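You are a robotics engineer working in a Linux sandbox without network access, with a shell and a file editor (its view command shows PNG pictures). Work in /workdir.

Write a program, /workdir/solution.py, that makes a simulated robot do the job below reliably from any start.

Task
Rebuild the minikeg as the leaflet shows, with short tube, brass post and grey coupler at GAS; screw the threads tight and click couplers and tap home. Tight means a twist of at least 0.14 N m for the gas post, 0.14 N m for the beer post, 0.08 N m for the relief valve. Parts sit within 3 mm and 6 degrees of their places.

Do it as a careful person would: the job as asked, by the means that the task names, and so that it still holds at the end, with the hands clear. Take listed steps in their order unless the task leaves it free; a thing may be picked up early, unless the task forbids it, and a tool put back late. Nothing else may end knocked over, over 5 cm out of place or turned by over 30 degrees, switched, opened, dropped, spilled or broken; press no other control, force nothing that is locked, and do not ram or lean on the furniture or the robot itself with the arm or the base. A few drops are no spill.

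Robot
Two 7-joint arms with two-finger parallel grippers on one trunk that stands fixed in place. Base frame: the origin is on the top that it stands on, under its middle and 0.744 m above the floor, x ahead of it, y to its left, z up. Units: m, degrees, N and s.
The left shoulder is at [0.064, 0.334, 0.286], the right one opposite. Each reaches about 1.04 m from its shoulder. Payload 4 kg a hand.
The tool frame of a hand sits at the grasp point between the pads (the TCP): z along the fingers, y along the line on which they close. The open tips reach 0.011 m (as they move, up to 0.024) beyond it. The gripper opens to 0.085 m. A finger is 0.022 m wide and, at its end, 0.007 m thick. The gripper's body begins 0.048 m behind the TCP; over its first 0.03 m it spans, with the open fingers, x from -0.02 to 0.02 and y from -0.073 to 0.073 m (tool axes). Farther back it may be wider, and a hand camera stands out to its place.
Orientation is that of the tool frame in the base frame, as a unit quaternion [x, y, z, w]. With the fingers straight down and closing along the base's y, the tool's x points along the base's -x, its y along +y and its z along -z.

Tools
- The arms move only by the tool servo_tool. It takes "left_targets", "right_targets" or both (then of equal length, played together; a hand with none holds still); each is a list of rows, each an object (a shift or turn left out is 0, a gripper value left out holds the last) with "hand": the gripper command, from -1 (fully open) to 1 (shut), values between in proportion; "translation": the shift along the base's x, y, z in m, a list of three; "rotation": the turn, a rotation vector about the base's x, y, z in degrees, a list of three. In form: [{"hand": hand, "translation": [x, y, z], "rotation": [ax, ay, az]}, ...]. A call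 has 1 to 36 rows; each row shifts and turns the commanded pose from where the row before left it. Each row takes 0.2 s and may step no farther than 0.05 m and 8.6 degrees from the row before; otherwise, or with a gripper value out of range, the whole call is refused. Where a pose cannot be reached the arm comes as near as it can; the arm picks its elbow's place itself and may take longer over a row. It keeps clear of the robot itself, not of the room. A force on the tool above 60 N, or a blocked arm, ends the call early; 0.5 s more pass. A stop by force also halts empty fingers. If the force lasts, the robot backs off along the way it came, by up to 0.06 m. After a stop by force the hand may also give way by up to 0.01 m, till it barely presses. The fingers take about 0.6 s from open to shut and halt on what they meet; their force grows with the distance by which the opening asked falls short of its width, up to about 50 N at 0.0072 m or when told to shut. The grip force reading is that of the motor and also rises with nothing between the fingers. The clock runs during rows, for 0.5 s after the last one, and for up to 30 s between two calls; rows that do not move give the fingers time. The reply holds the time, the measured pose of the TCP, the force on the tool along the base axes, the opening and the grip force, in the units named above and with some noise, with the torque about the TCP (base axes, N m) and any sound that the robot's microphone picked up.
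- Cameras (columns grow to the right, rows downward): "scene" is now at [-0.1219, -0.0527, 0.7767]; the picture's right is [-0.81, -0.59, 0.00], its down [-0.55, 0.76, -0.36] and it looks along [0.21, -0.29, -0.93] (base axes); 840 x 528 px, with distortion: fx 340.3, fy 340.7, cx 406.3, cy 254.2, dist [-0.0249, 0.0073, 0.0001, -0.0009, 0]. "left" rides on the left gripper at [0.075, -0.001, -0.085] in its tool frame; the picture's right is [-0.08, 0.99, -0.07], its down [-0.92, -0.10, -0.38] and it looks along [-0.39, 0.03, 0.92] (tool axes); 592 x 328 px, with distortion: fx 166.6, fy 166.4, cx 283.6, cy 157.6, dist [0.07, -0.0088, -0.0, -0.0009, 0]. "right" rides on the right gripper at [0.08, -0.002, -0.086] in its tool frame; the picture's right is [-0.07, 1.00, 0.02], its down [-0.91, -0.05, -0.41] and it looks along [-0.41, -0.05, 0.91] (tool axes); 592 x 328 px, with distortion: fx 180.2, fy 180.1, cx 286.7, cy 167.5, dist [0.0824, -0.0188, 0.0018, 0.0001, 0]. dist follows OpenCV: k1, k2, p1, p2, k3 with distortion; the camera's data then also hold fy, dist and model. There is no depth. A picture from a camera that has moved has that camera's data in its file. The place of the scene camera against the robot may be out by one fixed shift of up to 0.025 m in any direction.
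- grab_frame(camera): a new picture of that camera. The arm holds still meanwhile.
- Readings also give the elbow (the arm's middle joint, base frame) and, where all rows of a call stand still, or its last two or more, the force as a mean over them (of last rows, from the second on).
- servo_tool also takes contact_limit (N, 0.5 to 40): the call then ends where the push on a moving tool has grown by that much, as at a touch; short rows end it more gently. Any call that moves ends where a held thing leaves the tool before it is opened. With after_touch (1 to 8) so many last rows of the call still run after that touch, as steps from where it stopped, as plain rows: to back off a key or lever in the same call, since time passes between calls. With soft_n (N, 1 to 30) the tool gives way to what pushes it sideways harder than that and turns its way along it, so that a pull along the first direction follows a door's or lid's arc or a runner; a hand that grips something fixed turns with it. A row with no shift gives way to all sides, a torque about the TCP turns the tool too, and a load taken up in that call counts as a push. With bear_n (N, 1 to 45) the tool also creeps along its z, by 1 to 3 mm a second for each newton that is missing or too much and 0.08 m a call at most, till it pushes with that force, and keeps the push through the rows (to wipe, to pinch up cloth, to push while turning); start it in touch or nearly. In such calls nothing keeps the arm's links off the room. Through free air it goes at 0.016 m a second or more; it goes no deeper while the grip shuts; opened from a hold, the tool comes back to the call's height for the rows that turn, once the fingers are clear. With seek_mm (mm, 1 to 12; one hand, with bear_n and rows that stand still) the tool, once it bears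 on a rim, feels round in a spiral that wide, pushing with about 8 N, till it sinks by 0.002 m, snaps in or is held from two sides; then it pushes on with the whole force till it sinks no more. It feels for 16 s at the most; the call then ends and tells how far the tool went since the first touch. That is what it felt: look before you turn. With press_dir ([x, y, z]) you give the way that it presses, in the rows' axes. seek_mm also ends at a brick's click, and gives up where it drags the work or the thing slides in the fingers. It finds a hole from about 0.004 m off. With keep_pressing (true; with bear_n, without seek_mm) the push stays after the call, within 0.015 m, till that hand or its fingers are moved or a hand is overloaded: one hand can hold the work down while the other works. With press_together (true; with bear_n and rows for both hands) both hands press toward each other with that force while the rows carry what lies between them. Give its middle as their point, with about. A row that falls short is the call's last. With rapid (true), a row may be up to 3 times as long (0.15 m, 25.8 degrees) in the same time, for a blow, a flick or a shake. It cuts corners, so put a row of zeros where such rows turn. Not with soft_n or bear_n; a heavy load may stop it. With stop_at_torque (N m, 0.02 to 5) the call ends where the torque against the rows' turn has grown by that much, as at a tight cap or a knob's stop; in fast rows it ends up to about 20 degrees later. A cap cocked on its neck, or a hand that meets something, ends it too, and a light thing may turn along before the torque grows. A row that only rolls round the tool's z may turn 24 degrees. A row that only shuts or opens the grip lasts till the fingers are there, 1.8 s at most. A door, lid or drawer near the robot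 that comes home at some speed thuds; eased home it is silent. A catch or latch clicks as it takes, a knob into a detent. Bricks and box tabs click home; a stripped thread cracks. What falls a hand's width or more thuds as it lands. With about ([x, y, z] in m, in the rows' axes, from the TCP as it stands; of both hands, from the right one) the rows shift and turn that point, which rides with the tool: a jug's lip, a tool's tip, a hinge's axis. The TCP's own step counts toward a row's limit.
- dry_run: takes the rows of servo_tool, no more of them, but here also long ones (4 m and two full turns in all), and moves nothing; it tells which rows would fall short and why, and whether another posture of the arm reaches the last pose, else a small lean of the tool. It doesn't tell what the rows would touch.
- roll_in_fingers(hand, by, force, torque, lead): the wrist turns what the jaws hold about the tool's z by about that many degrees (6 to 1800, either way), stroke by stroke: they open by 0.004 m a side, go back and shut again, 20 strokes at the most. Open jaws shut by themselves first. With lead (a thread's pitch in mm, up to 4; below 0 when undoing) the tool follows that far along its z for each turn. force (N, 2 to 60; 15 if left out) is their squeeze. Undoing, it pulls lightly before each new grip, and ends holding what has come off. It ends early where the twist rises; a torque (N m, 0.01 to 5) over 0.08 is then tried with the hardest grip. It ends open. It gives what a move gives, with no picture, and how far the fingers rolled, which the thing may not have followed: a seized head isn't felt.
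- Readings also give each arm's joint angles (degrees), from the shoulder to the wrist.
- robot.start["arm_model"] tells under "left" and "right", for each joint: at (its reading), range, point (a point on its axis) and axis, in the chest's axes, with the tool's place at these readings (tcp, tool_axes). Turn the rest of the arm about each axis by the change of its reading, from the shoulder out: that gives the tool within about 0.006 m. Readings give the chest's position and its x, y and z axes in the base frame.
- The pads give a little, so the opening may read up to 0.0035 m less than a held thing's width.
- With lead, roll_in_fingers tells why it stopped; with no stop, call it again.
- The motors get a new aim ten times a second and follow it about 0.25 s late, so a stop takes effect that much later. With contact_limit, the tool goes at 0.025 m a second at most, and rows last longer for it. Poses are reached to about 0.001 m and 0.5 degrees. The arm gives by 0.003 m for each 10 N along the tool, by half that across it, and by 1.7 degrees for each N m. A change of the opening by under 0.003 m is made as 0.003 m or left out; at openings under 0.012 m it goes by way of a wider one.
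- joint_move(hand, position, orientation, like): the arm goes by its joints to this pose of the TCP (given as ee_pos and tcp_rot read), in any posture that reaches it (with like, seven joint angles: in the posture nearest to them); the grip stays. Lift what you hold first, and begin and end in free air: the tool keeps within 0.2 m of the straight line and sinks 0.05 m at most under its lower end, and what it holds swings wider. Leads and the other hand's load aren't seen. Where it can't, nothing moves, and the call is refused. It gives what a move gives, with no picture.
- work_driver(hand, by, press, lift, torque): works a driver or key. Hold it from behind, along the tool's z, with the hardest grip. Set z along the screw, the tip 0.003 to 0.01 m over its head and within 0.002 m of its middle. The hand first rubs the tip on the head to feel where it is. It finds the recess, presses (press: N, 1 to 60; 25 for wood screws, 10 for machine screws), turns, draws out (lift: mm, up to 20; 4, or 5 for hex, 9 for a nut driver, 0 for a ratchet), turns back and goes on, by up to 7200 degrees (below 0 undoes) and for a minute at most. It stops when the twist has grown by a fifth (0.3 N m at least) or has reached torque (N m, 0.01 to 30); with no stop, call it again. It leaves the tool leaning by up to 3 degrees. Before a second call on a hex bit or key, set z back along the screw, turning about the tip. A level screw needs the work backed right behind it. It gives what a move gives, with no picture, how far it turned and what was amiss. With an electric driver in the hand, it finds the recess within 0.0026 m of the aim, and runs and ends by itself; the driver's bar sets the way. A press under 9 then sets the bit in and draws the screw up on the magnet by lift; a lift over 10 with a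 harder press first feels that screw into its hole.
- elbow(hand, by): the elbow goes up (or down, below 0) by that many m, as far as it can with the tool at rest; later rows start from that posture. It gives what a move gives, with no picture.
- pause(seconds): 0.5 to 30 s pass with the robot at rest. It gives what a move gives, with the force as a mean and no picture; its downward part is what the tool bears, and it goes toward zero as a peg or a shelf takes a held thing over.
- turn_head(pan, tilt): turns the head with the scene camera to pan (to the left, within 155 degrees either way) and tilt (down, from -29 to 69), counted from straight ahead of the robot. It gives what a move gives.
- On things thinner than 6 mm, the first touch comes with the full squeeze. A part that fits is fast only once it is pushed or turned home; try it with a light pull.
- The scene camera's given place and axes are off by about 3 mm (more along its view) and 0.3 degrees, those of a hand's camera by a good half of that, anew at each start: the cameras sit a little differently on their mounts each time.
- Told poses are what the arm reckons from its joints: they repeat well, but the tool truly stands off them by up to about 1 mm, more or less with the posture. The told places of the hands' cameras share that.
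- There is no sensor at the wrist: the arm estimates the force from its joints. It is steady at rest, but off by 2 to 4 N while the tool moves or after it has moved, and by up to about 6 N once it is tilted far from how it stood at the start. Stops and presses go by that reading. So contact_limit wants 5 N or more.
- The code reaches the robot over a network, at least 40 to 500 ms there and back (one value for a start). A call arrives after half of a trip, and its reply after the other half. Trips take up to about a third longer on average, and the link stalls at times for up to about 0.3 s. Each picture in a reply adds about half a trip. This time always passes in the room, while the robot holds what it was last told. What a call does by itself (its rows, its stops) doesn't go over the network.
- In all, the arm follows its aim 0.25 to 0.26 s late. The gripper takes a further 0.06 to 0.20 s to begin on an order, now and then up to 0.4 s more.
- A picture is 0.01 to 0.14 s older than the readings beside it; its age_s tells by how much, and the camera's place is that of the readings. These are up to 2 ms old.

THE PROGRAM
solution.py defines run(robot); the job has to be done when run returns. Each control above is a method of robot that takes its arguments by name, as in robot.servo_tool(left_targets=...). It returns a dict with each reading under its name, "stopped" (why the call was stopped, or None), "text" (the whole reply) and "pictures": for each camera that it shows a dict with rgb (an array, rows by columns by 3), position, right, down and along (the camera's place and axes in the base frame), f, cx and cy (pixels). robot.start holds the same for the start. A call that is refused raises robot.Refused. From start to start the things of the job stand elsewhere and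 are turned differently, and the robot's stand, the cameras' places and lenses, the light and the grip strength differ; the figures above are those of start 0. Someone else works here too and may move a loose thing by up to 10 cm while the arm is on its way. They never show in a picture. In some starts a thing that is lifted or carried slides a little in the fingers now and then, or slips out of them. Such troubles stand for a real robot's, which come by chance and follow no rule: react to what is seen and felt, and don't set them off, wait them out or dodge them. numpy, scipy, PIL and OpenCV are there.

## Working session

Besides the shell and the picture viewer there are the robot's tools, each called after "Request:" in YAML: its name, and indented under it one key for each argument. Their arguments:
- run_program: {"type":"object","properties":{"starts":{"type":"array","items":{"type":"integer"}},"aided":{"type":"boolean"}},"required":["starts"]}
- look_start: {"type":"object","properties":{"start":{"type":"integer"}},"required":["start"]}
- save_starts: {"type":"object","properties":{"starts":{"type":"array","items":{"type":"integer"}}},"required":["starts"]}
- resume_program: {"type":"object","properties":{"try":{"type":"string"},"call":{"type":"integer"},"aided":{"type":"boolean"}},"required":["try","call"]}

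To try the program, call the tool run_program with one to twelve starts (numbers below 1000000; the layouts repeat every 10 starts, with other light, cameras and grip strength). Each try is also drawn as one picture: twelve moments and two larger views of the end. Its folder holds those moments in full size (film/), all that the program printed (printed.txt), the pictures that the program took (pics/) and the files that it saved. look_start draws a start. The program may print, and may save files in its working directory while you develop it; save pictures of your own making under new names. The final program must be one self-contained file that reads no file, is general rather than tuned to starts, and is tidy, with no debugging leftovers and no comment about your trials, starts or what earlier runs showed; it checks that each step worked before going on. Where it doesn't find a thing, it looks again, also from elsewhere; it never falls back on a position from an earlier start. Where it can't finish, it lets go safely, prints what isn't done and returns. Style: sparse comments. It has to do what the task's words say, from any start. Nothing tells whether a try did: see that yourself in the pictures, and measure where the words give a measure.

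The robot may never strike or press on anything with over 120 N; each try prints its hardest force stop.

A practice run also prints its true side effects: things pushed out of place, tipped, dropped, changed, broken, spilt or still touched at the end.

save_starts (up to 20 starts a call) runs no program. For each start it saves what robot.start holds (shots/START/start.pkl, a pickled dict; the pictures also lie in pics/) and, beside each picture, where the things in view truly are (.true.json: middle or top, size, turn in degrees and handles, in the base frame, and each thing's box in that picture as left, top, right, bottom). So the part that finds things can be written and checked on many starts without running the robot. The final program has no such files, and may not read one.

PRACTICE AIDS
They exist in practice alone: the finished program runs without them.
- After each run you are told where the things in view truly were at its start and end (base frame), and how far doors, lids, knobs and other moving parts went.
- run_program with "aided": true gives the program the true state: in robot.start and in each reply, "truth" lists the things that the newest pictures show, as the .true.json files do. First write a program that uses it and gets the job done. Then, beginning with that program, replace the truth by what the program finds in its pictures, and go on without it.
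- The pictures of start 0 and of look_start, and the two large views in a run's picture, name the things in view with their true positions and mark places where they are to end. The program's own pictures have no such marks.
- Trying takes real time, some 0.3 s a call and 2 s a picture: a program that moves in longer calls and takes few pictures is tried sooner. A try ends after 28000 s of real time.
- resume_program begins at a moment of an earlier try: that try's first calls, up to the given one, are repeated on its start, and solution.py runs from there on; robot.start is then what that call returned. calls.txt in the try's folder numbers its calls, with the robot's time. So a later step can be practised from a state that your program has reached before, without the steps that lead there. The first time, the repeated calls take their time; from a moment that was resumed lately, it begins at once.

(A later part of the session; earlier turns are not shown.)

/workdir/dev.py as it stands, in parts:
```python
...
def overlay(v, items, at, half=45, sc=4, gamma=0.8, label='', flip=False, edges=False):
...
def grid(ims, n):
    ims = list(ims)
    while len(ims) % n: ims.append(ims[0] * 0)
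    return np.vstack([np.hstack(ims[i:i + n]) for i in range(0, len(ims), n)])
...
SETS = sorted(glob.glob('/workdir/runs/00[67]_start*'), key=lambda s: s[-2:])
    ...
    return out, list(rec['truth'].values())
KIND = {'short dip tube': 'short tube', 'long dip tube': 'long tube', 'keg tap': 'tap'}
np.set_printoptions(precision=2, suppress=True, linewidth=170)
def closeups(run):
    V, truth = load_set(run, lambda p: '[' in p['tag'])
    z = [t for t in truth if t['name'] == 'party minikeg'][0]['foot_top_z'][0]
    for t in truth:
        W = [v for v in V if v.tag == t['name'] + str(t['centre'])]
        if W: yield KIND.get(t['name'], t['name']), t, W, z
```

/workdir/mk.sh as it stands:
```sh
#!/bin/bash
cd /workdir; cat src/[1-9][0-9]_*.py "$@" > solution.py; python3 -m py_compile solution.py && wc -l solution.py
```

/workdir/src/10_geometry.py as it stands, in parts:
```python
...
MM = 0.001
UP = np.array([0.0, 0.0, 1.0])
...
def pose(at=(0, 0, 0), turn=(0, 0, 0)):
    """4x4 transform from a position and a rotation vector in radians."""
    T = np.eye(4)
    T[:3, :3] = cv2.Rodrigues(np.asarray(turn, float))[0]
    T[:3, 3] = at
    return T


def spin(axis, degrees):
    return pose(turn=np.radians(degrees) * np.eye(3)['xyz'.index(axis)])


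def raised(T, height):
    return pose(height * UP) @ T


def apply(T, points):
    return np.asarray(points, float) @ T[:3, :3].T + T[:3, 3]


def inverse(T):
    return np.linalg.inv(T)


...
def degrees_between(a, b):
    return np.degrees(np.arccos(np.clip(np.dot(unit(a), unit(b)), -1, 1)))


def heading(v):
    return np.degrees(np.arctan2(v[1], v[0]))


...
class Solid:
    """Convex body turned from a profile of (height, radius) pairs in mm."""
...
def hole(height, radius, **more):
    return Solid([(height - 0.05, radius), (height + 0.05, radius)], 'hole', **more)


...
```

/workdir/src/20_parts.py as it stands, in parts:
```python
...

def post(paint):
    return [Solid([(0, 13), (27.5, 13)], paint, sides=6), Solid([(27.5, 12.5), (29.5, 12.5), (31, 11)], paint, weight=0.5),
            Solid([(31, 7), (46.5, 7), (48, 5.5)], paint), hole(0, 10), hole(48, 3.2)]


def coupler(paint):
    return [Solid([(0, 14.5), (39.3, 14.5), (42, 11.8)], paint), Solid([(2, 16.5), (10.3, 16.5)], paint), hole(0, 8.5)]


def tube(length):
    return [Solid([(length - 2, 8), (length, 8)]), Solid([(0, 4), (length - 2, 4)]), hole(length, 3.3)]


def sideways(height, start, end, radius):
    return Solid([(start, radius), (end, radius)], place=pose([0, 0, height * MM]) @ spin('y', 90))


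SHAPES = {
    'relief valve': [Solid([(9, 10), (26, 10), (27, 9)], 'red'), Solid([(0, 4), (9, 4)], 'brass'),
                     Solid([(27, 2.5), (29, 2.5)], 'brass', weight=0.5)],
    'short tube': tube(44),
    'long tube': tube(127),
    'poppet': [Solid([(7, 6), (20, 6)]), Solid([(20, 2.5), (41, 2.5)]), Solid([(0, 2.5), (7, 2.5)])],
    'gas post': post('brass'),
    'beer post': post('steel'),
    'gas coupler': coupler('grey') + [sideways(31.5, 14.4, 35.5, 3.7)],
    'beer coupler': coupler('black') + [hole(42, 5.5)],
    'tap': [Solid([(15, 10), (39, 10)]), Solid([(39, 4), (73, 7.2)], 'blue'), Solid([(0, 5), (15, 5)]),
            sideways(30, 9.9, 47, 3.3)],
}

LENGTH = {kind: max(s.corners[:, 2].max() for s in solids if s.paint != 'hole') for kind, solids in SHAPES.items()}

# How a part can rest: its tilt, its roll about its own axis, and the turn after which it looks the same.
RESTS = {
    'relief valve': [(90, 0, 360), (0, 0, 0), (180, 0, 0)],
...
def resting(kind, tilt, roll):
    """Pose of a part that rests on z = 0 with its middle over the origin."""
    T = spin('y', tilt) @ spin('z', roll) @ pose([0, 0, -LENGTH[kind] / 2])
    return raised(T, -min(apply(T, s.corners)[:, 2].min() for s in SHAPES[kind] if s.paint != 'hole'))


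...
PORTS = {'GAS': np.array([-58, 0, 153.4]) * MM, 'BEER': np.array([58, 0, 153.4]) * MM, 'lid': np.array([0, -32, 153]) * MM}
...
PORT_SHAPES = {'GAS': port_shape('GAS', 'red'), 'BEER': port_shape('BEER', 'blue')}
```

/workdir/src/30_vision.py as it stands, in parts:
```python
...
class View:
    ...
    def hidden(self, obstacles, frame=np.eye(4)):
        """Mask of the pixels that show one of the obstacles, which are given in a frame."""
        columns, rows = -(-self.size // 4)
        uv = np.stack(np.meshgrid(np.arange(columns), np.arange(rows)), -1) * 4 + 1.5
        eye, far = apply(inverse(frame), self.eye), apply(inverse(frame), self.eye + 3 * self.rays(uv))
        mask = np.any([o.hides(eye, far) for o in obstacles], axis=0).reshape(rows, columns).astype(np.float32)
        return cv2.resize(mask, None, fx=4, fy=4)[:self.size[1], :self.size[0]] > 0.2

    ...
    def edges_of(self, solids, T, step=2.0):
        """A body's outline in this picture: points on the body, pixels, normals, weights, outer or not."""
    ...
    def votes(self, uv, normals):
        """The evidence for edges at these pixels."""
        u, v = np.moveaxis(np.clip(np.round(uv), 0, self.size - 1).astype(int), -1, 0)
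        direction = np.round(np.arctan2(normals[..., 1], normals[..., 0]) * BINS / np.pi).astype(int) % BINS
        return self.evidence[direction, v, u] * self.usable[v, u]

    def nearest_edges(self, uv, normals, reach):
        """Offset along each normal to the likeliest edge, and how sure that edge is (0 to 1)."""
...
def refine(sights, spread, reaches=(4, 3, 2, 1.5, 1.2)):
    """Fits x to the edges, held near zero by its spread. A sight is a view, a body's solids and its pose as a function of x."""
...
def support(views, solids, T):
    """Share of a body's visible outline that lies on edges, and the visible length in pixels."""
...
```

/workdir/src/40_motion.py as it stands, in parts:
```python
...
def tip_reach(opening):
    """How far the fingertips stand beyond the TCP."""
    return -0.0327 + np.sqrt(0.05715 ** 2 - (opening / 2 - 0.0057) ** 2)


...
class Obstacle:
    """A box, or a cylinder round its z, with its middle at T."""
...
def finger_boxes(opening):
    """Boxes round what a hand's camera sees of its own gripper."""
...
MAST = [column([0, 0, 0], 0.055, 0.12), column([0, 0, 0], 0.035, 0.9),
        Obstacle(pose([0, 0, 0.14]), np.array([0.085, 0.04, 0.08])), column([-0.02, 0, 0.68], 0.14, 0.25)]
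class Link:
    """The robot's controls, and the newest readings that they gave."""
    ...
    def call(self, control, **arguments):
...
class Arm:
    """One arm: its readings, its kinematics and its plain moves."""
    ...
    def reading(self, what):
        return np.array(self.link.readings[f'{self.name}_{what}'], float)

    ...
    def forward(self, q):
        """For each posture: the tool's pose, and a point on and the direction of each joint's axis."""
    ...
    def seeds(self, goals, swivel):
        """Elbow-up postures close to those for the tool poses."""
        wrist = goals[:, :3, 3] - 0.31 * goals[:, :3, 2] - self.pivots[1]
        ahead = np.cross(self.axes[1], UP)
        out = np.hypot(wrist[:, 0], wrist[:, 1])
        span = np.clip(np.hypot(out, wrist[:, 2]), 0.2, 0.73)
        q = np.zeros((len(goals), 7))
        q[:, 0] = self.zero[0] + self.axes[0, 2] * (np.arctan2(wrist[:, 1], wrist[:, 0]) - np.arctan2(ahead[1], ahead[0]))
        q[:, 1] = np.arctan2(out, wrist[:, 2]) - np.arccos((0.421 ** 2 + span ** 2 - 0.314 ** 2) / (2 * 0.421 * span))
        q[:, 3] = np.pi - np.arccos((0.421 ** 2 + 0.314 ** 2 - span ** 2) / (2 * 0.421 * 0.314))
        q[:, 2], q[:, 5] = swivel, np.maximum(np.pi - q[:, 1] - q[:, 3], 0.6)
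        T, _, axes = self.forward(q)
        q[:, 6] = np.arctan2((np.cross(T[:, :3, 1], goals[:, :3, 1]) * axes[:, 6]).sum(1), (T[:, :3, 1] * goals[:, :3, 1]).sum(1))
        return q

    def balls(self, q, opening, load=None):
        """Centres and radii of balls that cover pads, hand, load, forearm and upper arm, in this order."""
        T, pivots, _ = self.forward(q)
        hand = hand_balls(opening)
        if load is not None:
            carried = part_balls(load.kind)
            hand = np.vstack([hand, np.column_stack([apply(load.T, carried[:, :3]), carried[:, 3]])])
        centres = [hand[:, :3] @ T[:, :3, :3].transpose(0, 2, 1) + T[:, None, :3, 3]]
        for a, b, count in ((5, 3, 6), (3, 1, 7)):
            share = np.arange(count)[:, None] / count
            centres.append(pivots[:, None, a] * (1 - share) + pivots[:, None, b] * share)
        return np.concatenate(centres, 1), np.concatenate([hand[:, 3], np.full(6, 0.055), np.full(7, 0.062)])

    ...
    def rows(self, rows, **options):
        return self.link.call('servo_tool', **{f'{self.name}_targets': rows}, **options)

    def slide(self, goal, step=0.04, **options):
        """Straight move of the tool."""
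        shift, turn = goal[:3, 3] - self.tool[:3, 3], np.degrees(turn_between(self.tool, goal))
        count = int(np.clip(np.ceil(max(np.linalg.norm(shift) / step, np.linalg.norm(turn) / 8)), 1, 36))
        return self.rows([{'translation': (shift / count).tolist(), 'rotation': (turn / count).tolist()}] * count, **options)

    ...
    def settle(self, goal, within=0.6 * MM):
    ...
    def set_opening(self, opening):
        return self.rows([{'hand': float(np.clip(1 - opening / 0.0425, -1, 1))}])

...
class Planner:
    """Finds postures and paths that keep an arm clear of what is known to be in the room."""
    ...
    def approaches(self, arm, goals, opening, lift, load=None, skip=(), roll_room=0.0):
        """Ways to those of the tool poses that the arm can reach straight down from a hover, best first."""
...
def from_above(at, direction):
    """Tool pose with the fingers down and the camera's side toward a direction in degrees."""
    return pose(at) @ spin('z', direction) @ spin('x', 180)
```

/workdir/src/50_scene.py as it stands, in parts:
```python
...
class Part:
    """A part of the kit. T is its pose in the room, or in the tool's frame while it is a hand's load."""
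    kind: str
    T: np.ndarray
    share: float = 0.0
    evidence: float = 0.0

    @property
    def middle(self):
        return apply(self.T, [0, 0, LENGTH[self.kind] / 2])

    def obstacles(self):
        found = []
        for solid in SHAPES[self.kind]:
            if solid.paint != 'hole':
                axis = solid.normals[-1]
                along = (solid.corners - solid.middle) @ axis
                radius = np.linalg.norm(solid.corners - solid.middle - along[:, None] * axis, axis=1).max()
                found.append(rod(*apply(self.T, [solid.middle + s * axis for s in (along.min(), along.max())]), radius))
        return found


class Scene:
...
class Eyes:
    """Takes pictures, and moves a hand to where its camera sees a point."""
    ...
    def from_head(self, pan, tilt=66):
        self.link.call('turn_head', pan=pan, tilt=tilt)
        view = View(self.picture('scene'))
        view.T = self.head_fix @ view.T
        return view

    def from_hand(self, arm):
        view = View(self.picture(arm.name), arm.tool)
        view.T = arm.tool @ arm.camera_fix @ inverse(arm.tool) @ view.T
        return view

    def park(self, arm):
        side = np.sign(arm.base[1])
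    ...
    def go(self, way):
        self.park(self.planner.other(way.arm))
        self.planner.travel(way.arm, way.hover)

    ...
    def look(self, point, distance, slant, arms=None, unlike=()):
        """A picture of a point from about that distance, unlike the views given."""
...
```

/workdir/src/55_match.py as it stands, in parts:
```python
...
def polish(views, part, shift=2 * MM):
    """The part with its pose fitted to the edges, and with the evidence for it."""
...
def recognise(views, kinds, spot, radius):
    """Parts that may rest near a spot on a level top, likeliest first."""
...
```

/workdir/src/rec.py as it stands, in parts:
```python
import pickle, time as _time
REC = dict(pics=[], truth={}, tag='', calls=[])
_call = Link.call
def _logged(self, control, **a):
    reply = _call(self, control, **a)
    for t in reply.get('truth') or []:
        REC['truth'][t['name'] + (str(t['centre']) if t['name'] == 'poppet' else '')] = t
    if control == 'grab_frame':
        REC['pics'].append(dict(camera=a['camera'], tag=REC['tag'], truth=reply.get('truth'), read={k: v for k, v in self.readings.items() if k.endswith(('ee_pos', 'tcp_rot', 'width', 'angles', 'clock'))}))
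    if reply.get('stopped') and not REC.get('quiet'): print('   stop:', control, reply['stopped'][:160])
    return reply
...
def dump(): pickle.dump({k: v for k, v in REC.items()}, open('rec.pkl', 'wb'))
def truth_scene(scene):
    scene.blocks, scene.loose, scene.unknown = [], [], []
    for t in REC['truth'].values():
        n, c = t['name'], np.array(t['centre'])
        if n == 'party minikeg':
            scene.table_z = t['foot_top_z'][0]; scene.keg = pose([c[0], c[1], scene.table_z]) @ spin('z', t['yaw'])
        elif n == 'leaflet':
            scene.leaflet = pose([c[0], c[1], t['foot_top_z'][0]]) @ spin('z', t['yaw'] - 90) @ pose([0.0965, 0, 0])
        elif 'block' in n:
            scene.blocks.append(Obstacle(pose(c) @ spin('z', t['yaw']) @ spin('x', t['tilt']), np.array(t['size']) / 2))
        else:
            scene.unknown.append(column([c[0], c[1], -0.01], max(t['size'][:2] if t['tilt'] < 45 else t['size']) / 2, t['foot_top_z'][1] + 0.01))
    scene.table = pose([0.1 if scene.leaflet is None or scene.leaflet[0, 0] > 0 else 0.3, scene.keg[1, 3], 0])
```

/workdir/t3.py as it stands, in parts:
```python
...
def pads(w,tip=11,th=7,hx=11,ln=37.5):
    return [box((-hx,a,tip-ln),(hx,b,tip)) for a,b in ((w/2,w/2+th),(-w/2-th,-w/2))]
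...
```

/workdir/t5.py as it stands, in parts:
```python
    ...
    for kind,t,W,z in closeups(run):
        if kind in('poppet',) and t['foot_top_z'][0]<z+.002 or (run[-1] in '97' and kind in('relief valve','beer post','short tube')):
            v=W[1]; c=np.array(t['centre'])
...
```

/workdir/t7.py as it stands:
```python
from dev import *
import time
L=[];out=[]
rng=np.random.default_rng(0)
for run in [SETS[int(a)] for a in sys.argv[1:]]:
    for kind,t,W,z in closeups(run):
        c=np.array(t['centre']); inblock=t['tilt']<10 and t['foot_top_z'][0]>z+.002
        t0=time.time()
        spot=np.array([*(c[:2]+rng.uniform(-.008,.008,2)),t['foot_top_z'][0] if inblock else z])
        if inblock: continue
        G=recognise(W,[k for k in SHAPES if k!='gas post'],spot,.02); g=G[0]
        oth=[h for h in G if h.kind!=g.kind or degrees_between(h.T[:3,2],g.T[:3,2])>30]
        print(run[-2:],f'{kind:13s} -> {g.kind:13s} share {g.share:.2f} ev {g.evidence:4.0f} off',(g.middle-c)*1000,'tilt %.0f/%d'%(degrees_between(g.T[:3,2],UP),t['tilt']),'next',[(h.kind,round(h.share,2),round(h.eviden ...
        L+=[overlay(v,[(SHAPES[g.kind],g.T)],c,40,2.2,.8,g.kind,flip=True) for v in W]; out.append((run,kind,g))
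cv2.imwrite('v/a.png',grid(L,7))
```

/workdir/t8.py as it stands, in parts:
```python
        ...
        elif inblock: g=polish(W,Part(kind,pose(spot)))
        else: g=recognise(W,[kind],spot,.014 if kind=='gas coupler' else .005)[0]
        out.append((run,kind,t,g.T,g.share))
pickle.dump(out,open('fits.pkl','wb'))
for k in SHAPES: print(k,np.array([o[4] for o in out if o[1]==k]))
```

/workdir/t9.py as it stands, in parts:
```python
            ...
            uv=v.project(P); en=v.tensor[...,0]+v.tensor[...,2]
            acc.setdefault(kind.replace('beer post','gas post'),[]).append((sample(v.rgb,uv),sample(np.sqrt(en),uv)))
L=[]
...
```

View /workdir/v/a.png

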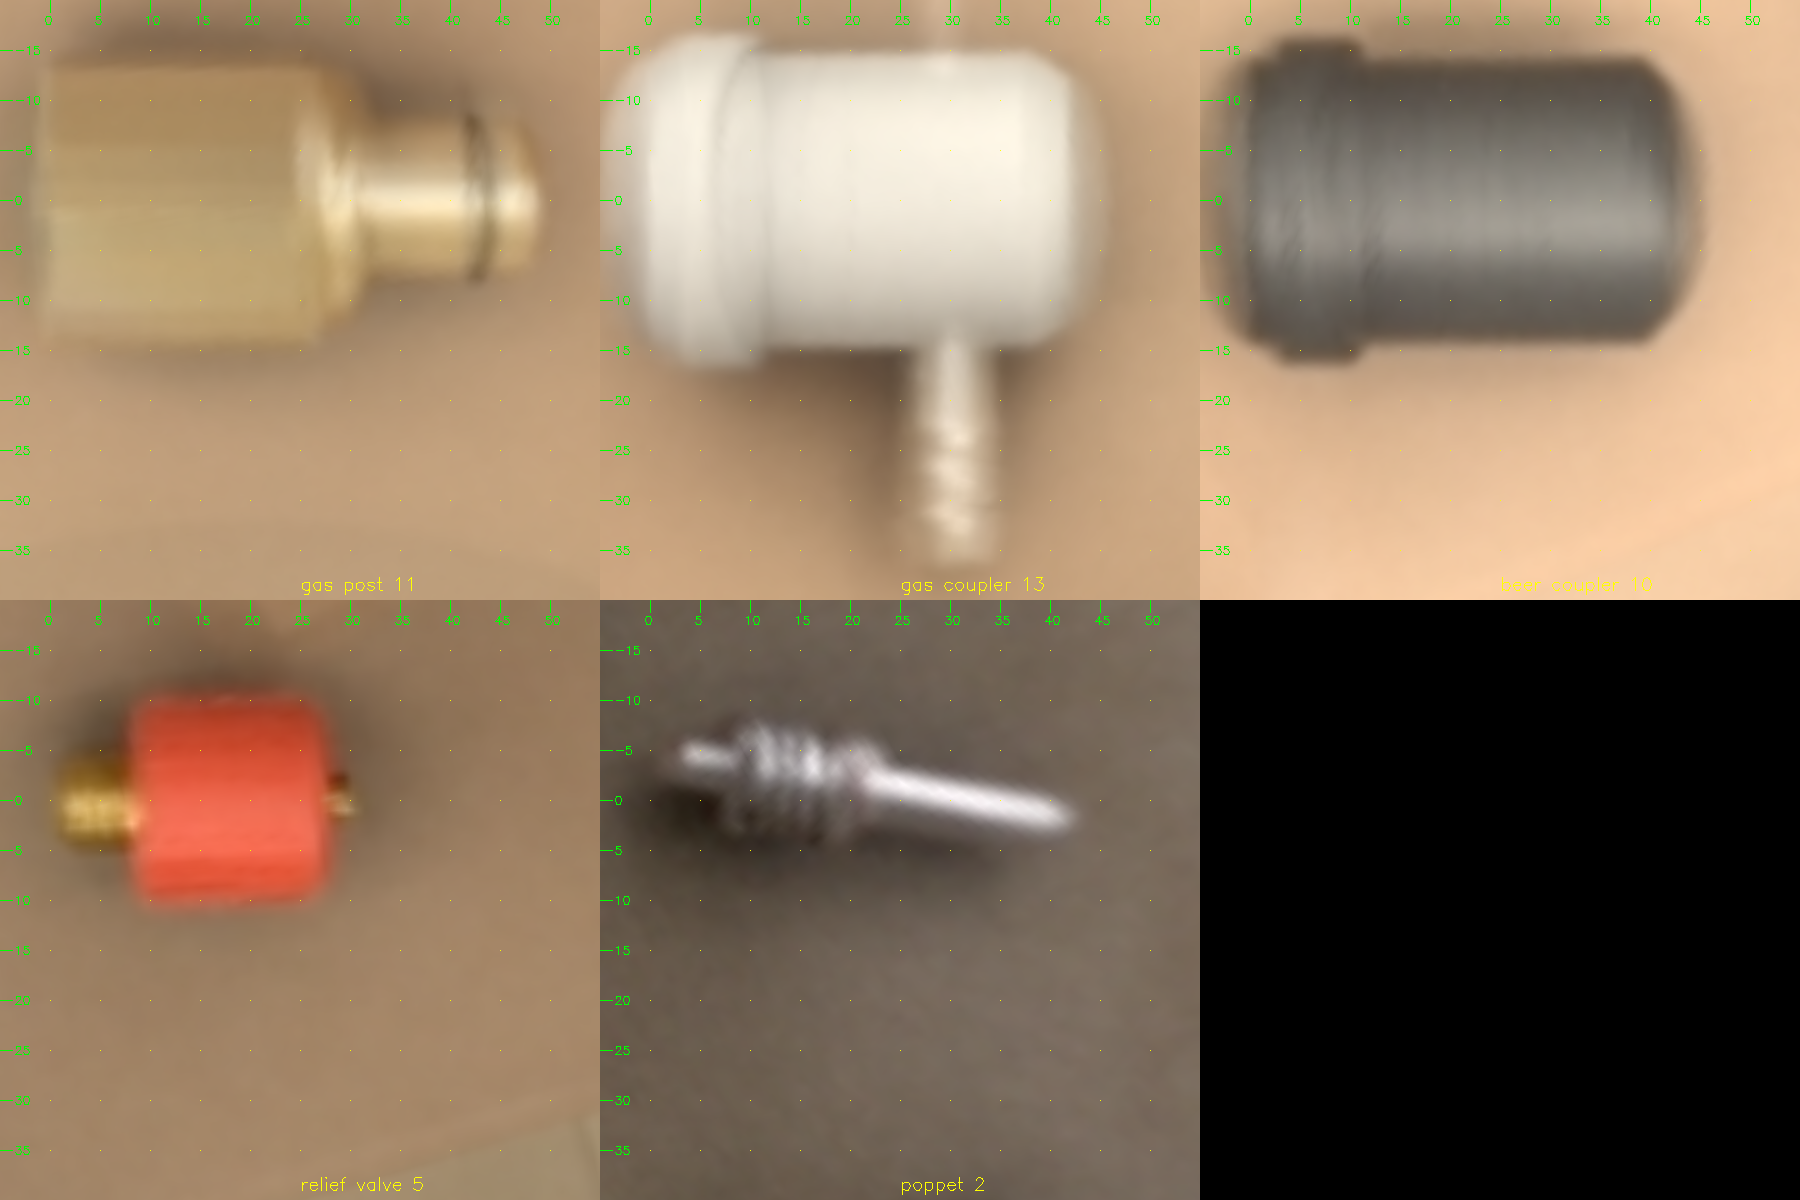

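```bash
cd /workdir && cat > t10.py <<'E'
from dev import *
from scipy.optimize import minimize
F=pickle.load(open('fits.pkl','rb')); D={}
want=sys.argv[1:]
for run in SETS:
    for kind,t,W,z in closeups(run):
        if kind in want:
            T=[o[3] for o in F if o[0]==run and o[2]['centre']==t['centre']][0]
            if kind=='poppet' and t['tilt']>10: continue
            D.setdefault(kind,[]).append([W,T,t])
def rodsolid(a,b,r):
    a=np.array(a,float);b=np.array(b,float); d=b-a
    return Solid([(0,r),(np.linalg.norm(d),r)],place=pose(a*MM)@spin('y',np.degrees(np.arctan2(d[0],d[2]))))
B={'poppet':(lambda s0,s1,rs,d1,rd,rt,top:[Solid([(s1,rd),(d1,rd)]),Solid([(d1,rt),(top,rt)]),Solid([(s0,rs),(s1,rs)],weight=.6)],dict(s0=7,s1=18,rs=5.3,d1=20,rd=6,rt=2.7,top=41)),
'tap':(lambda b0,b1,rb,ch,h0,h1,hz,sz,sr,sx,ex,ez:[Solid([(b0,rb),(b1-ch,rb),(b1,rb-ch)]),Solid([(b1,h0),(hz,h1),(73,h1-1.5)]),rodsolid([9.5,0,sz],[sx,0,sz],sr),rodsolid([sx,0,sz],[ex,0,ez],sr)],dict(b0=15,b1=39,rb=10,ch=2,h0=4.5,h1=7.5,hz=71,sz=30,sr=3.5,sx=40,ex=47,ez=23)),
'gas coupler':(lambda c0,c1,r,ch,cr,bz,br,bore:[Solid([(0,r),(42-ch,r),(42,r-cr)]),Solid([(c0,16.5),(c1,16.5)]),hole(0,bore),sideways(bz,r-.1,35.5,br)],dict(c0=2.5,c1=10.5,r=14.5,ch=2.7,cr=2.7,bz=30,br=3.6,bore=8.5)),
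'relief valve':(lambda k0,k1,r,rs,rp,ch:[Solid([(k0,r),(k1-ch,r),(k1,r-ch)]),Solid([(0,rs),(k0,rs)]),Solid([(k1,rp),(29,rp)],weight=.5)],dict(k0=9,k1=27,r=10,rs=4.4,rp=2.5,ch=1)),
'gas post':(lambda h,sh,rs,rn,ch,bore,top,s1:[Solid([(0,13),(h,13)],sides=6),Solid([(h,rs),(s1,rs),(sh,rs-1.5)],weight=.5),Solid([(sh,rn),(48-ch,rn),(48,rn-ch)]),hole(0,bore),hole(48,top)],dict(h=27.5,sh=31,rs=12.5,rn=7.2,ch=1.5,bore=10,top=3.2,s1=29.5)),
'short tube':(lambda r,f,R,bore:[Solid([(44-f,R),(44,R)]),Solid([(0,r),(44-f,r)]),hole(44,bore)],dict(r=4,f=2,R=8,bore=3.3))}
L=[]
for kind in want:
    build,dims=B[kind]; names=list(dims); x=np.array([dims[n] for n in names],float); x0=x.copy()
    for it in range(2):
        SHAPES[kind]=build(*x)
        for d in D[kind]: d[1]=polish(d[0],Part(kind,d[1])).T
        def cost(x):
            s=build(*x); g=t=0
            for W,T,_ in D[kind]:
                for v in W:
                    _,uv,nm,w,_=v.edges_of(s,T,2.0); off,sure=v.nearest_edges(uv,nm,2); g+=w@(sure*np.exp(-(off/1.0)**2)); t+=w.sum()
            return -g/t+0.0005*np.sum((x-x0)**2)
        r=minimize(cost,x,method='Powell',bounds=[(a-min(3,a*.4),a+min(3,a*.4)) for a in x],options=dict(xtol=.05,ftol=3e-3,maxfev=300)); x=r.x
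        print(kind,dict(zip(names,x.round(1).tolist())),round(r.fun,3),flush=True)
    SHAPES[kind]=build(*x)
    for W,T,t in D[kind][:8]: L.append(overlay(W[1],[(SHAPES[kind],T)],t['centre'],50 if kind=='tap' else 25,3 if kind=='tap' else 6,.8,flip=True))
cv2.imwrite('v/%s.png'%want[0][0],grid(L,4))
E
export OMP_NUM_THREADS=1; (python3 t10.py poppet 'relief valve' 'gas post' 'short tube' > o1.txt &  python3 t10.py tap 'gas coupler' > o2.txt; wait); cat o1.txt o2.txt
```

```text
poppet {'s0': 8.9, 's1': 20.0, 'rs': 6.0, 'd1': 19.9, 'rd': 6.3, 'rt': 3.1, 'top': 39.6} -0.602
poppet {'s0': 9.0, 's1': 19.9, 'rs': 6.1, 'd1': 19.8, 'rd': 6.3, 'rt': 3.0, 'top': 39.3} -0.62
relief valve {'k0': 8.8, 'k1': 27.0, 'r': 10.0, 'rs': 3.3, 'rp': 1.6, 'ch': 1.0} -0.638
relief valve {'k0': 8.6, 'k1': 27.0, 'r': 10.0, 'rs': 2.1, 'rp': 1.0, 'ch': 1.2} -0.652
gas post {'h': 25.9, 'sh': 29.4, 'rs': 12.6, 'rn': 7.7, 'ch': 1.3, 'bore': 9.8, 'top': 4.2, 's1': 29.3} -0.681
gas post {'h': 25.9, 'sh': 29.4, 'rs': 12.7, 'rn': 7.7, 'ch': 1.3, 'bore': 9.8, 'top': 4.2, 's1': 29.3} -0.687
short tube {'r': 4.4, 'f': 1.2, 'R': 7.9, 'bore': 3.5} -0.626
short tube {'r': 4.4, 'f': 1.0, 'R': 8.0, 'bore': 3.5} -0.631
tap {'b0': 14.1, 'b1': 41.3, 'rb': 9.8, 'ch': 2.4, 'h0': 4.1, 'h1': 7.0, 'hz': 69.4, 'sz': 30.2, 'sr': 3.5, 'sx': 39.8, 'ex': 45.4, 'ez': 23.3} -0.507
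tap {'b0': 14.2, 'b1': 41.1, 'rb': 9.8, 'ch': 2.4, 'h0': 4.0, 'h1': 7.0, 'hz': 69.4, 'sz': 30.4, 'sr': 3.5, 'sx': 39.5, 'ex': 45.1, 'ez': 22.9} -0.533
gas coupler {'c0': 3.1, 'c1': 10.2, 'r': 14.4, 'ch': 3.5, 'cr': 2.5, 'bz': 29.9, 'br': 3.6, 'bore': 10.3} -0.642
gas coupler {'c0': 3.4, 'c1': 10.1, 'r': 14.4, 'ch': 4.0, 'cr': 2.5, 'bz': 29.9, 'br': 3.6, 'bore': 10.3} -0.651
```

View /workdir/v/t.png

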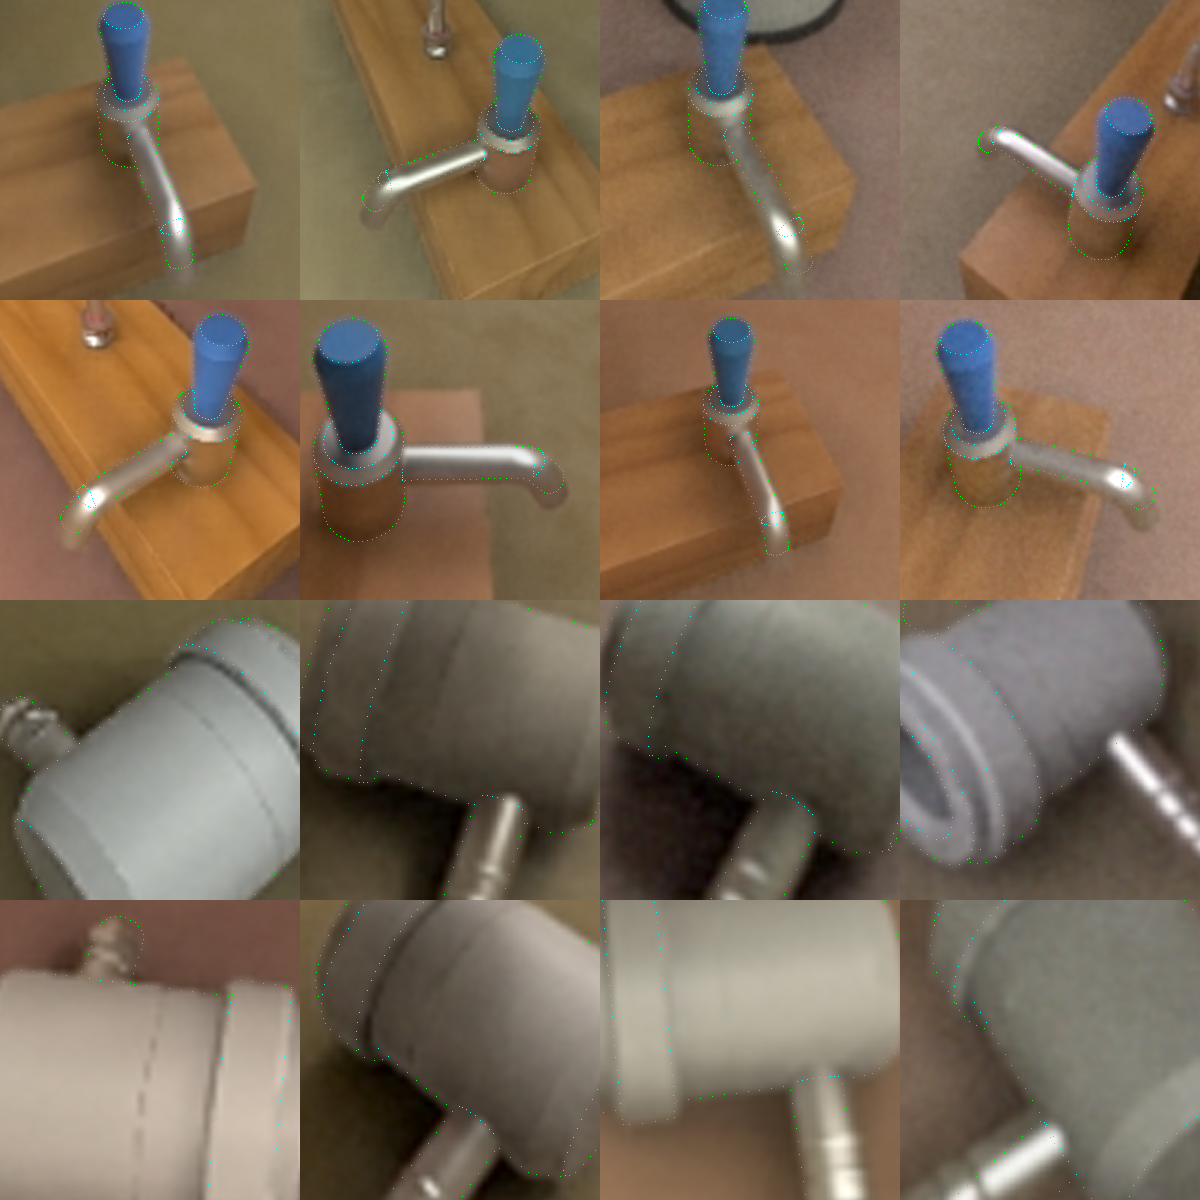

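```bash
cd /workdir && python3 - <<'E'
s=open('src/20_parts.py').read()
a=s.index('def post('); b=s.index('LENGTH =')
s=s[:a]+'''def post(paint):
    return [Solid([(0, 13), (26, 13)], paint, sides=6), Solid([(26, 12.7), (29, 12.6), (29.6, 11.2)], paint, weight=0.5),
            Solid([(29.6, 7.6), (46.7, 7.6), (48, 6.3)], paint), hole(0, 9.8), hole(48, 4.1)]


def coupler(paint):
    return [Solid([(0, 14.4), (38.6, 14.4), (42, 11.9)], paint), Solid([(3, 16.5), (10.2, 16.5)], paint), hole(0, 10.2)]


def tube(length):
    return [Solid([(length - 1.3, 8), (length, 8)]), Solid([(0, 4.3), (length - 1.3, 4.3)]), hole(length, 3.5)]


def pipe(start, end, radius, **more):
    """A steel pipe between two points (x, z)."""
    out, up = np.subtract(end, start)
    place = pose([start[0] * MM, 0, start[1] * MM]) @ spin('y', np.degrees(np.arctan2(out, up)))
    return Solid([(0, radius), (np.hypot(out, up), radius)], place=place, **more)


SHAPES = {
    'relief valve': [Solid([(8.8, 10), (26, 10), (27, 9)], 'red'), Solid([(0, 4.3), (8.8, 4.3)], 'brass', weight=1.5),
                     Solid([(27, 2.2), (29, 2.2)], 'brass', weight=0.5)],
    'short tube': tube(44),
    'long tube': tube(127),
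    'poppet': [Solid([(7.5, 5.9), (20, 6.1)]), Solid([(20, 2.9), (39.5, 2.9), (41, 1.8)]), Solid([(0, 2.8), (7.5, 2.8)], weight=0.5)],
    'gas post': post('brass'),
    'beer post': post('steel'),
    'gas coupler': coupler('grey') + [pipe((14.3, 30), (35.5, 30), 3.6, weight=1.5)],
    'beer coupler': coupler('black') + [hole(42, 5.5)],
    'tap': [Solid([(15, 9.9), (38.7, 9.9), (41, 7.5)]), Solid([(41, 4), (69.4, 7), (73, 5.5)], 'blue'),
            Solid([(0, 5), (15, 5)], weight=0.3), pipe((9.8, 30.3), (39.7, 30.3), 3.5), pipe((39.7, 30.3), (46, 21), 3.5, weight=0.5)],
}

'''+s[b:]
open('src/20_parts.py','w').write(s)
E
python3 - <<'E'
import pickle,numpy as np
d=pickle.load(open('/workdir/shots/0/start.pkl','rb')); print(d['arm_model']['right']['range']); print([k for k in d])
E
```

```text
[[-175.0, 175.0], [-126.0, 126.0], [-175.0, 175.0], [2.0, 145.0], [-175.0, 175.0], [-117.0, 117.0], [-175.0, 175.0]]
['stopped', 'text', 'clock', 'left_ee_pos', 'left_tcp_rot', 'left_ft_force', 'left_ft_torque', 'left_gripper_width', 'left_finger_force', 'left_joint angles', 'left_elbow', 'right_ee_pos', 'right_tcp_rot', 'right_ft_force', 'right_ft_torque', 'right_gripper_width', 'right_finger_force', 'right_joint angles', 'right_elbow', 'chest position', 'chest axes', 'head pan, tilt', 'pictures', 'arm_model']
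```

```bash
cd /workdir && python3 - <<'E'
s=open('src/40_motion.py').read()
old=s[s.index("        q[:, 2], q[:, 5] = swivel"):s.index("    def balls(")]
new='''        q[:, 2] = swivel
        T, _, axes = self.forward(q)
        bend = np.cross(T[:, :3, 2], goals[:, :3, 2])
        q[:, 4] = angle_about(axes[:, 4], axes[:, 5], bend)
        q[:, 5] = np.clip(np.arctan2(np.linalg.norm(bend, axis=1), (T[:, :3, 2] * goals[:, :3, 2]).sum(1)), 0.3, 2.2)
        T, _, axes = self.forward(q)
        q[:, 6] = angle_about(axes[:, 6], T[:, :3, 1], goals[:, :3, 1])
        return q

'''
s=s.replace(old,new)
open('src/40_motion.py','w').write(s)
s=open('src/10_geometry.py').read()
s=s.replace('''def heading(v):''','''def angle_about(axis, a, b):
    """Radians from a to b round an axis that is square to both."""
    return np.arctan2((np.cross(a, b) * axis).sum(-1), (a * b).sum(-1))


def heading(v):''')
open('src/10_geometry.py','w').write(s)
s=open('src/50_scene.py').read()
s=s.replace('''        view.T = arm.tool @ arm.camera_fix @ inverse(arm.tool) @ view.T
''','''        view.T = arm.tool @ arm.camera_fix @ inverse(arm.tool) @ view.T
        view.usable[view.hidden(finger_boxes(arm.opening), arm.tool)] = 0
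        view.arm = arm
''')
s=s.replace('''    def obstacles(self):
        found = []
        for solid in SHAPES''','''    @property
    def foot(self):
        """Height of the lowest point."""
        return min(apply(self.T, s.corners)[:, 2].min() for s in SHAPES[self.kind] if s.paint != 'hole')

    def obstacles(self):
        found = []
        for solid in SHAPES''')
open('src/50_scene.py','w').write(s)
E
cat > src/70_handling.py <<'E'


# ---------------------------------------------------------------- taking hold of parts

# Where a part is gripped: height along its axis, width there, and how far the fingertips may reach past that point (mm).
STANDING_GRIP = {'relief valve': (18, 20, 6), 'short tube': (43.3, 16, 4), 'long tube': (126.3, 16, 4), 'poppet': (31, 5.8, 8),
                 'gas post': (15, 26, 9), 'beer post': (15, 26, 9), 'gas coupler': (24, 28.8, 10), 'beer coupler': (24, 28.8, 10),
                 'tap': (28, 19.8, 8)}
LYING_GRIP = {'relief valve': (18, 20, 7), 'short tube': (27, 8.6, 5), 'long tube': (105, 8.6, 5), 'poppet': (21, 12, 4),
              'gas post': (16, 30, 7), 'beer post': (16, 30, 7), 'gas coupler': (14, 33, 6), 'beer coupler': (25, 28.8, 8),
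              'tap': (56, 13, 5)}
PAD_HALF = 11 * MM


@dataclass
class Grip:
    """A way to hold a part: the part's pose in the tool's frame, and the width between the pads."""
    held: np.ndarray
    width: float
    cost: float

    @property
    def slant(self):
        """Degrees between the hand and the part's axis; zero from straight above its top."""
        return degrees_between(self.held[:3, 2], -UP)


def grips(part):
    """The ways to grip a resting part with the pads level."""
    kind, axis = part.kind, part.T[:3, 2]
    options = []
    if abs(axis[2]) > 0.7:
        height, width, past = STANDING_GRIP[kind]
        turns = {'gas post': range(0, 360, 60), 'beer post': range(0, 360, 60), 'gas coupler': (0, 180), 'tap': (0, 180)}
        options += [(height, width, past, heading(part.T[:3, 0]) + turn, lean, 0)
                    for turn in turns.get(kind, range(0, 360, 30)) for lean in (0, 15, -15, 30, -30, 45, 60)]
    else:
        for turn in (0, 180):
            for lean in (0, 10, -10, 20, -20, 30, -30, 40, -40):
                options.append((*LYING_GRIP[kind], heading(axis) + turn, lean, 0))
                if kind in ('relief valve', 'gas post', 'beer post', 'gas coupler', 'beer coupler'):
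                    options.append((LENGTH[kind] / MM / 2, LENGTH[kind] / MM, 7, heading(axis) + turn + 90, lean, 1))
    found, floor = [], part.foot
    for height, width, past, direction, lean, cost in options:
        centre, tilt = apply(part.T, [0, 0, height * MM]), np.radians(abs(lean))
        past = min(past * MM, (centre[2] - floor - 1.5 * MM - PAD_HALF * np.sin(tilt)) / np.cos(tilt))
        if past > 1.4 * MM:
            tool = from_above(centre, direction) @ spin('y', lean) @ pose([0, 0, past - tip_reach(width * MM)])
            found.append(Grip(inverse(tool) @ part.T, width * MM, cost + np.clip(1 - past / (4 * MM), 0, 1)))
    return found
E
cat > src/x0.py <<'E'

def say(tag, r, arm=None):
    print(f'[{REC["n"]}] {tag}:', r['text'].replace('\n', ' | ')[:REC.get('len', 700)] if arm is None else
          f"pos {np.round(arm.tool[:3,3]*1000,1)} F {np.round(arm.reading('ft_force'),1)} Tq {np.round(arm.reading('ft_torque'),2)} w {arm.opening*1000:.1f} grip {arm.reading('finger_force')} stop {r['stopped']}")
class Lab:
    def __init__(self, robot, state=None):
        if state:
            st = pickle.load(open(state, 'rb'))
            class R: pass
            now = robot.start; robot.start = st['start']
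        self.link = link = Link(robot); self.arms = arms = [Arm(link, 'left'), Arm(link, 'right')]
        self.scene = Scene(); self.planner = Planner(arms, self.scene); self.eyes = Eyes(link, arms, self.planner); self.start = robot.start
        if state:
            link.readings.update(now); REC['n'] = st['n']; REC['truth'] = st['truth']
            for a, (f, l) in zip(arms, st['arms']): a.camera_fix = f; a.load = l and Part(*l)
            sc = self.scene; sc.table_z, sc.table, sc.leaflet, sc.keg = st['scene']
            sc.blocks = [Obstacle(*o) for o in st['blocks']]; sc.unknown = [Obstacle(*o) for o in st['unknown']]
            sc.loose = [Part(*p) for p in st['loose']]; sc.fitted = [Part(*p) for p in st['fitted']]
    def save(self, name):
        sc = self.scene; O = lambda L: [(o.T, o.half, o.round) for o in L]; P = lambda L: [(p.kind, p.T) for p in L]
        pickle.dump(dict(start=dict(self.start), n=REC['n'], truth=REC['truth'], arms=[(a.camera_fix, a.load and (a.load.kind, a.load.T)) for a in self.arms],
                         scene=(sc.table_z, sc.table, sc.leaflet, sc.keg), blocks=O(sc.blocks), unknown=O(sc.unknown), loose=P(sc.loose), fitted=P(sc.fitted)), open(f'state_{name}.pkl', 'wb'))
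        print(f'--- state {name} at call', REC['n'], 'clock', self.link.readings['clock'])
    def setup(self):
        eyes, scene, arms = self.eyes, self.scene, self.arms
        for arm in arms: eyes.park(arm)
        for pan in (-60, 0): eyes.from_head(pan)
        truth_scene(scene); V = []
        for arm in arms:
            views = []
            for slant in (15, 15, 35, 35): views.append(eyes.look(scene.keg[:3, 3] + 0.15 * UP, 0.19, slant, [arm], views))
            V += views
        def body(x, v):
            o = 4 + 6 * arms.index(v.arm)
            return v.tool @ inverse(pose(x[o:o + 3], x[o + 3:o + 6])) @ inverse(v.tool) @ pose(x[:3]) @ scene.keg @ spin('z', x[3])
        x = refine([(v, PORT_SHAPES['GAS'] + PORT_SHAPES['BEER'], lambda x, v=v: body(x, v)) for v in V], [.002, .002, .01, 1] + [.003] * 12, (6, 5, 4, 3, 2, 1.5, 1.2, 1.2))
        print('calib', np.round(x[:3] * 1000, 1), round(x[3], 2), np.round(x[4:7] * 1000, 1), np.round(x[10:13] * 1000, 1))
        truth_scene(scene); K = pose(x[:3]) @ scene.keg @ spin('z', x[3]); scene.keg = K; scene.table_z = K[2, 3]
        for i, arm in enumerate(arms): arm.camera_fix = pose(x[4 + 6 * i:7 + 6 * i], x[7 + 6 * i:10 + 6 * i])
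        scene.unknown = []
        for t in REC['truth'].values():
            kind = {'short dip tube': 'short tube', 'long dip tube': 'long tube', 'keg tap': 'tap'}.get(t['name'], t['name'])
            if kind in SHAPES:
                c = t['centre']
                if t['tilt'] < 10:
                    T = pose([c[0], c[1], t['foot_top_z'][0] + x[2]])
                    if kind == 'tap': T = T @ spin('z', t['yaw'] - 90) @ pose([-0.02, 0, 0])
                else: T = pose([c[0], c[1], scene.table_z]) @ resting(kind, 90, 0)
                scene.loose.append(Part(kind, T))
        print([p.kind for p in scene.loose])
    def find(self, kind):
        part = [p for p in self.scene.loose if p.kind == kind][0]; views = []
        for slant in (15, 35): views.append(self.eyes.look(apply(part.T, [0, 0, max(LENGTH[kind] - 0.025, LENGTH[kind] / 2)]), 0.145, slant, None, views))
        if part.foot > self.scene.table_z + 0.002: g = polish(views, part)
        else: g = recognise(views, [kind], np.array([*part.middle[:2], self.scene.table_z]), 0.015)[0]
        part.T = g.T; print('found', kind, np.round(g.middle * 1000, 1), np.round(g.T[:3, 2], 2), round(g.share, 2)); return part
    def pick(self, part, want, arms=None, roll_room=0):
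        G = [g for g in grips(part) if want(g)]; ways = []
        for arm in arms or self.arms:
            ways += self.planner.approaches(arm, [part.T @ inverse(g.held) for g in G], G[0].width + 0.016, 0.07, skip=[part], roll_room=roll_room)
        way = min(ways, key=lambda w: w.cost + G[w.index].cost); g = G[way.index]; arm = way.arm
        print('pick', part.kind, arm.name, 'slant', round(g.slant), 'of', len(ways), 'q', np.round(np.degrees(way.posture)))
        self.eyes.go(way); arm.set_opening(g.width + 0.016); v = self.eyes.from_hand(arm)
        p = polish([v], part, 1 * MM); print('  hover shift', np.round((p.middle - part.middle) * 1000, 1), round(p.share, 2))
        goal = way.goal
        arm.slide(raised(goal, 0.012)); say('down', arm.slide(goal, 0.003, contact_limit=10), arm); arm.settle(goal, 0.4 * MM); say('settled', {'stopped': None}, arm); print('   goal', np.round(goal[:3, 3] * 1000, 1))
        self.eyes.from_hand(arm)
        r = arm.rows([{'hand': 1.0}]); say('shut', r, arm); say('shut', r)
        arm.load = Part(part.kind, g.held); self.scene.loose = [p for p in self.scene.loose if p is not part]
        say('lift', arm.slide(raised(goal, 0.07), 0.02), arm); self.inhand(arm); return arm
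    def inhand(self, arm):
        v = self.eyes.from_hand(arm); load = arm.load; mid = pose([0, 0, tip_reach(arm.opening) - 0.006])
        place = lambda x: v.tool @ mid @ pose([x[0], 0, x[1]]) @ spin('y', x[2]) @ inverse(mid) @ load.T
        x = refine([(v, SHAPES[load.kind], place)], [0.001, 0.001, 2]); print('  in hand', np.round(x * [1000, 1000, 1], 1), support([v], SHAPES[load.kind], place(x)))
        REC.setdefault('inhand', []).append((len(REC['pics']) - 1, load.kind, load.T, arm.camera_fix))
    def carry(self, arm, places, lift=0.05, roll_room=0):
        goals = [T @ inverse(arm.load.T) for T in places]
        way = self.planner.approaches(arm, goals, arm.opening + 0.016, lift, arm.load, roll_room=roll_room)[0]
        self.eyes.go(way); arm.settle(raised(way.goal, lift)); self.inhand(arm); return way, places[way.index]
    def stand(self, arm, spot):
        kind = arm.load.kind; width = arm.opening
        way, T = self.carry(arm, [pose([*spot, self.scene.table_z]) @ spin('z', a) for a in range(0, 360, 20)])
        print('stand', np.round(way.goal[:3, 3] * 1000, 1), 'q', np.round(np.degrees(way.posture)))
        arm.slide(raised(way.goal, 0.004)); arm.settle(raised(way.goal, 0.003)); say('above', {'stopped': None}, arm)
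        for i in range(4): say('step', arm.rows([{'translation': [0, 0, -0.001]}, {}, {}]), arm)
        say('open', arm.set_opening(width + 0.016), arm); self.eyes.from_hand(arm)
        arm.slide(raised(arm.tool, 0.07), 0.02); arm.load = None; self.scene.loose.append(Part(kind, T))
    def over(self, arm, port, height, lift=0.04, yaws=range(0, 360, 15), roll_room=0):
        way, T = self.carry(arm, [self.scene.keg @ pose([*PORTS[port][:2], height * MM]) @ spin('z', a) for a in yaws], lift, roll_room)
        print('over', port, np.round(way.goal[:3, 3] * 1000, 1), 'q', np.round(np.degrees(way.posture))); return way.goal
    def height(self, arm): return np.round(apply(inverse(self.scene.keg) @ arm.tool @ arm.load.T, [0, 0, 0]) * 1000, 1)
    def touch(self, arm, depth, limit=6, step=0.001):
        n = int(np.ceil(depth / step)); r = arm.rows([{'translation': [0, 0, -depth / n]}] * n, contact_limit=limit)
        say('touch', r, arm); print('   foot in keg', self.height(arm)); return r
def run(robot):
    try: main(robot)
    finally: dump()
E
python3 - <<'E'
s=open('/workdir/src/rec.py').read()
s=s.replace("calls=[])","calls=[], n=0)").replace("    reply = _call(self, control, **a)\n","    REC['n'] += 1\n    reply = _call(self, control, **a)\n")
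s=s.replace("    if reply.get('stopped') and","    if 'sound' in reply.get('text', '').lower() or 'microph' in reply.get('text', '').lower(): print('   sound:', [l for l in reply['text'].split('\\n') if 'sound' in l.lower() or 'microph' in l.lower()])\n    if reply.get('stopped') and")
open('/workdir/src/rec.py','w').write(s)
E
cat > src/x1.py <<'E'
def main(robot):
    L = Lab(robot); L.setup(); L.save('setup')
    part = L.find('relief valve')
    arm = L.pick(part, lambda g: 55 < g.slant < 75 and g.width < 0.025, [L.arms[1]])
    L.stand(arm, (0.42, -0.22)); L.save('stood')
    part = L.scene.loose[-1]; L.scene.loose.insert(0, L.scene.loose.pop()); part = L.find('relief valve')
    arm = L.pick(part, lambda g: g.slant < 1, [L.arms[1]])
    goal = L.over(arm, 'lid', 153, roll_room=60); arm.settle(raised(goal, 0.004), 0.3 * MM); L.eyes.from_hand(arm); L.save('valve_over')
    r = L.touch(arm, 0.014); say('text', r); L.eyes.from_hand(arm); L.save('valve_in')
    r = L.link.call('roll_in_fingers', hand=arm.name, by=1080, torque=0.12, lead=1.0); say('roll', r, arm); REC['len'] = 2000; say('roll', r); print([k for k in r]); print(L.height(arm))
    L.eyes.from_hand(arm)
    arm.set_opening(0.04); arm.slide(raised(arm.tool, 0.07)); L.eyes.from_hand(arm)
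E
./mk.sh src/rec.py src/x0.py src/x1.py
```

```text
1152 solution.py
```

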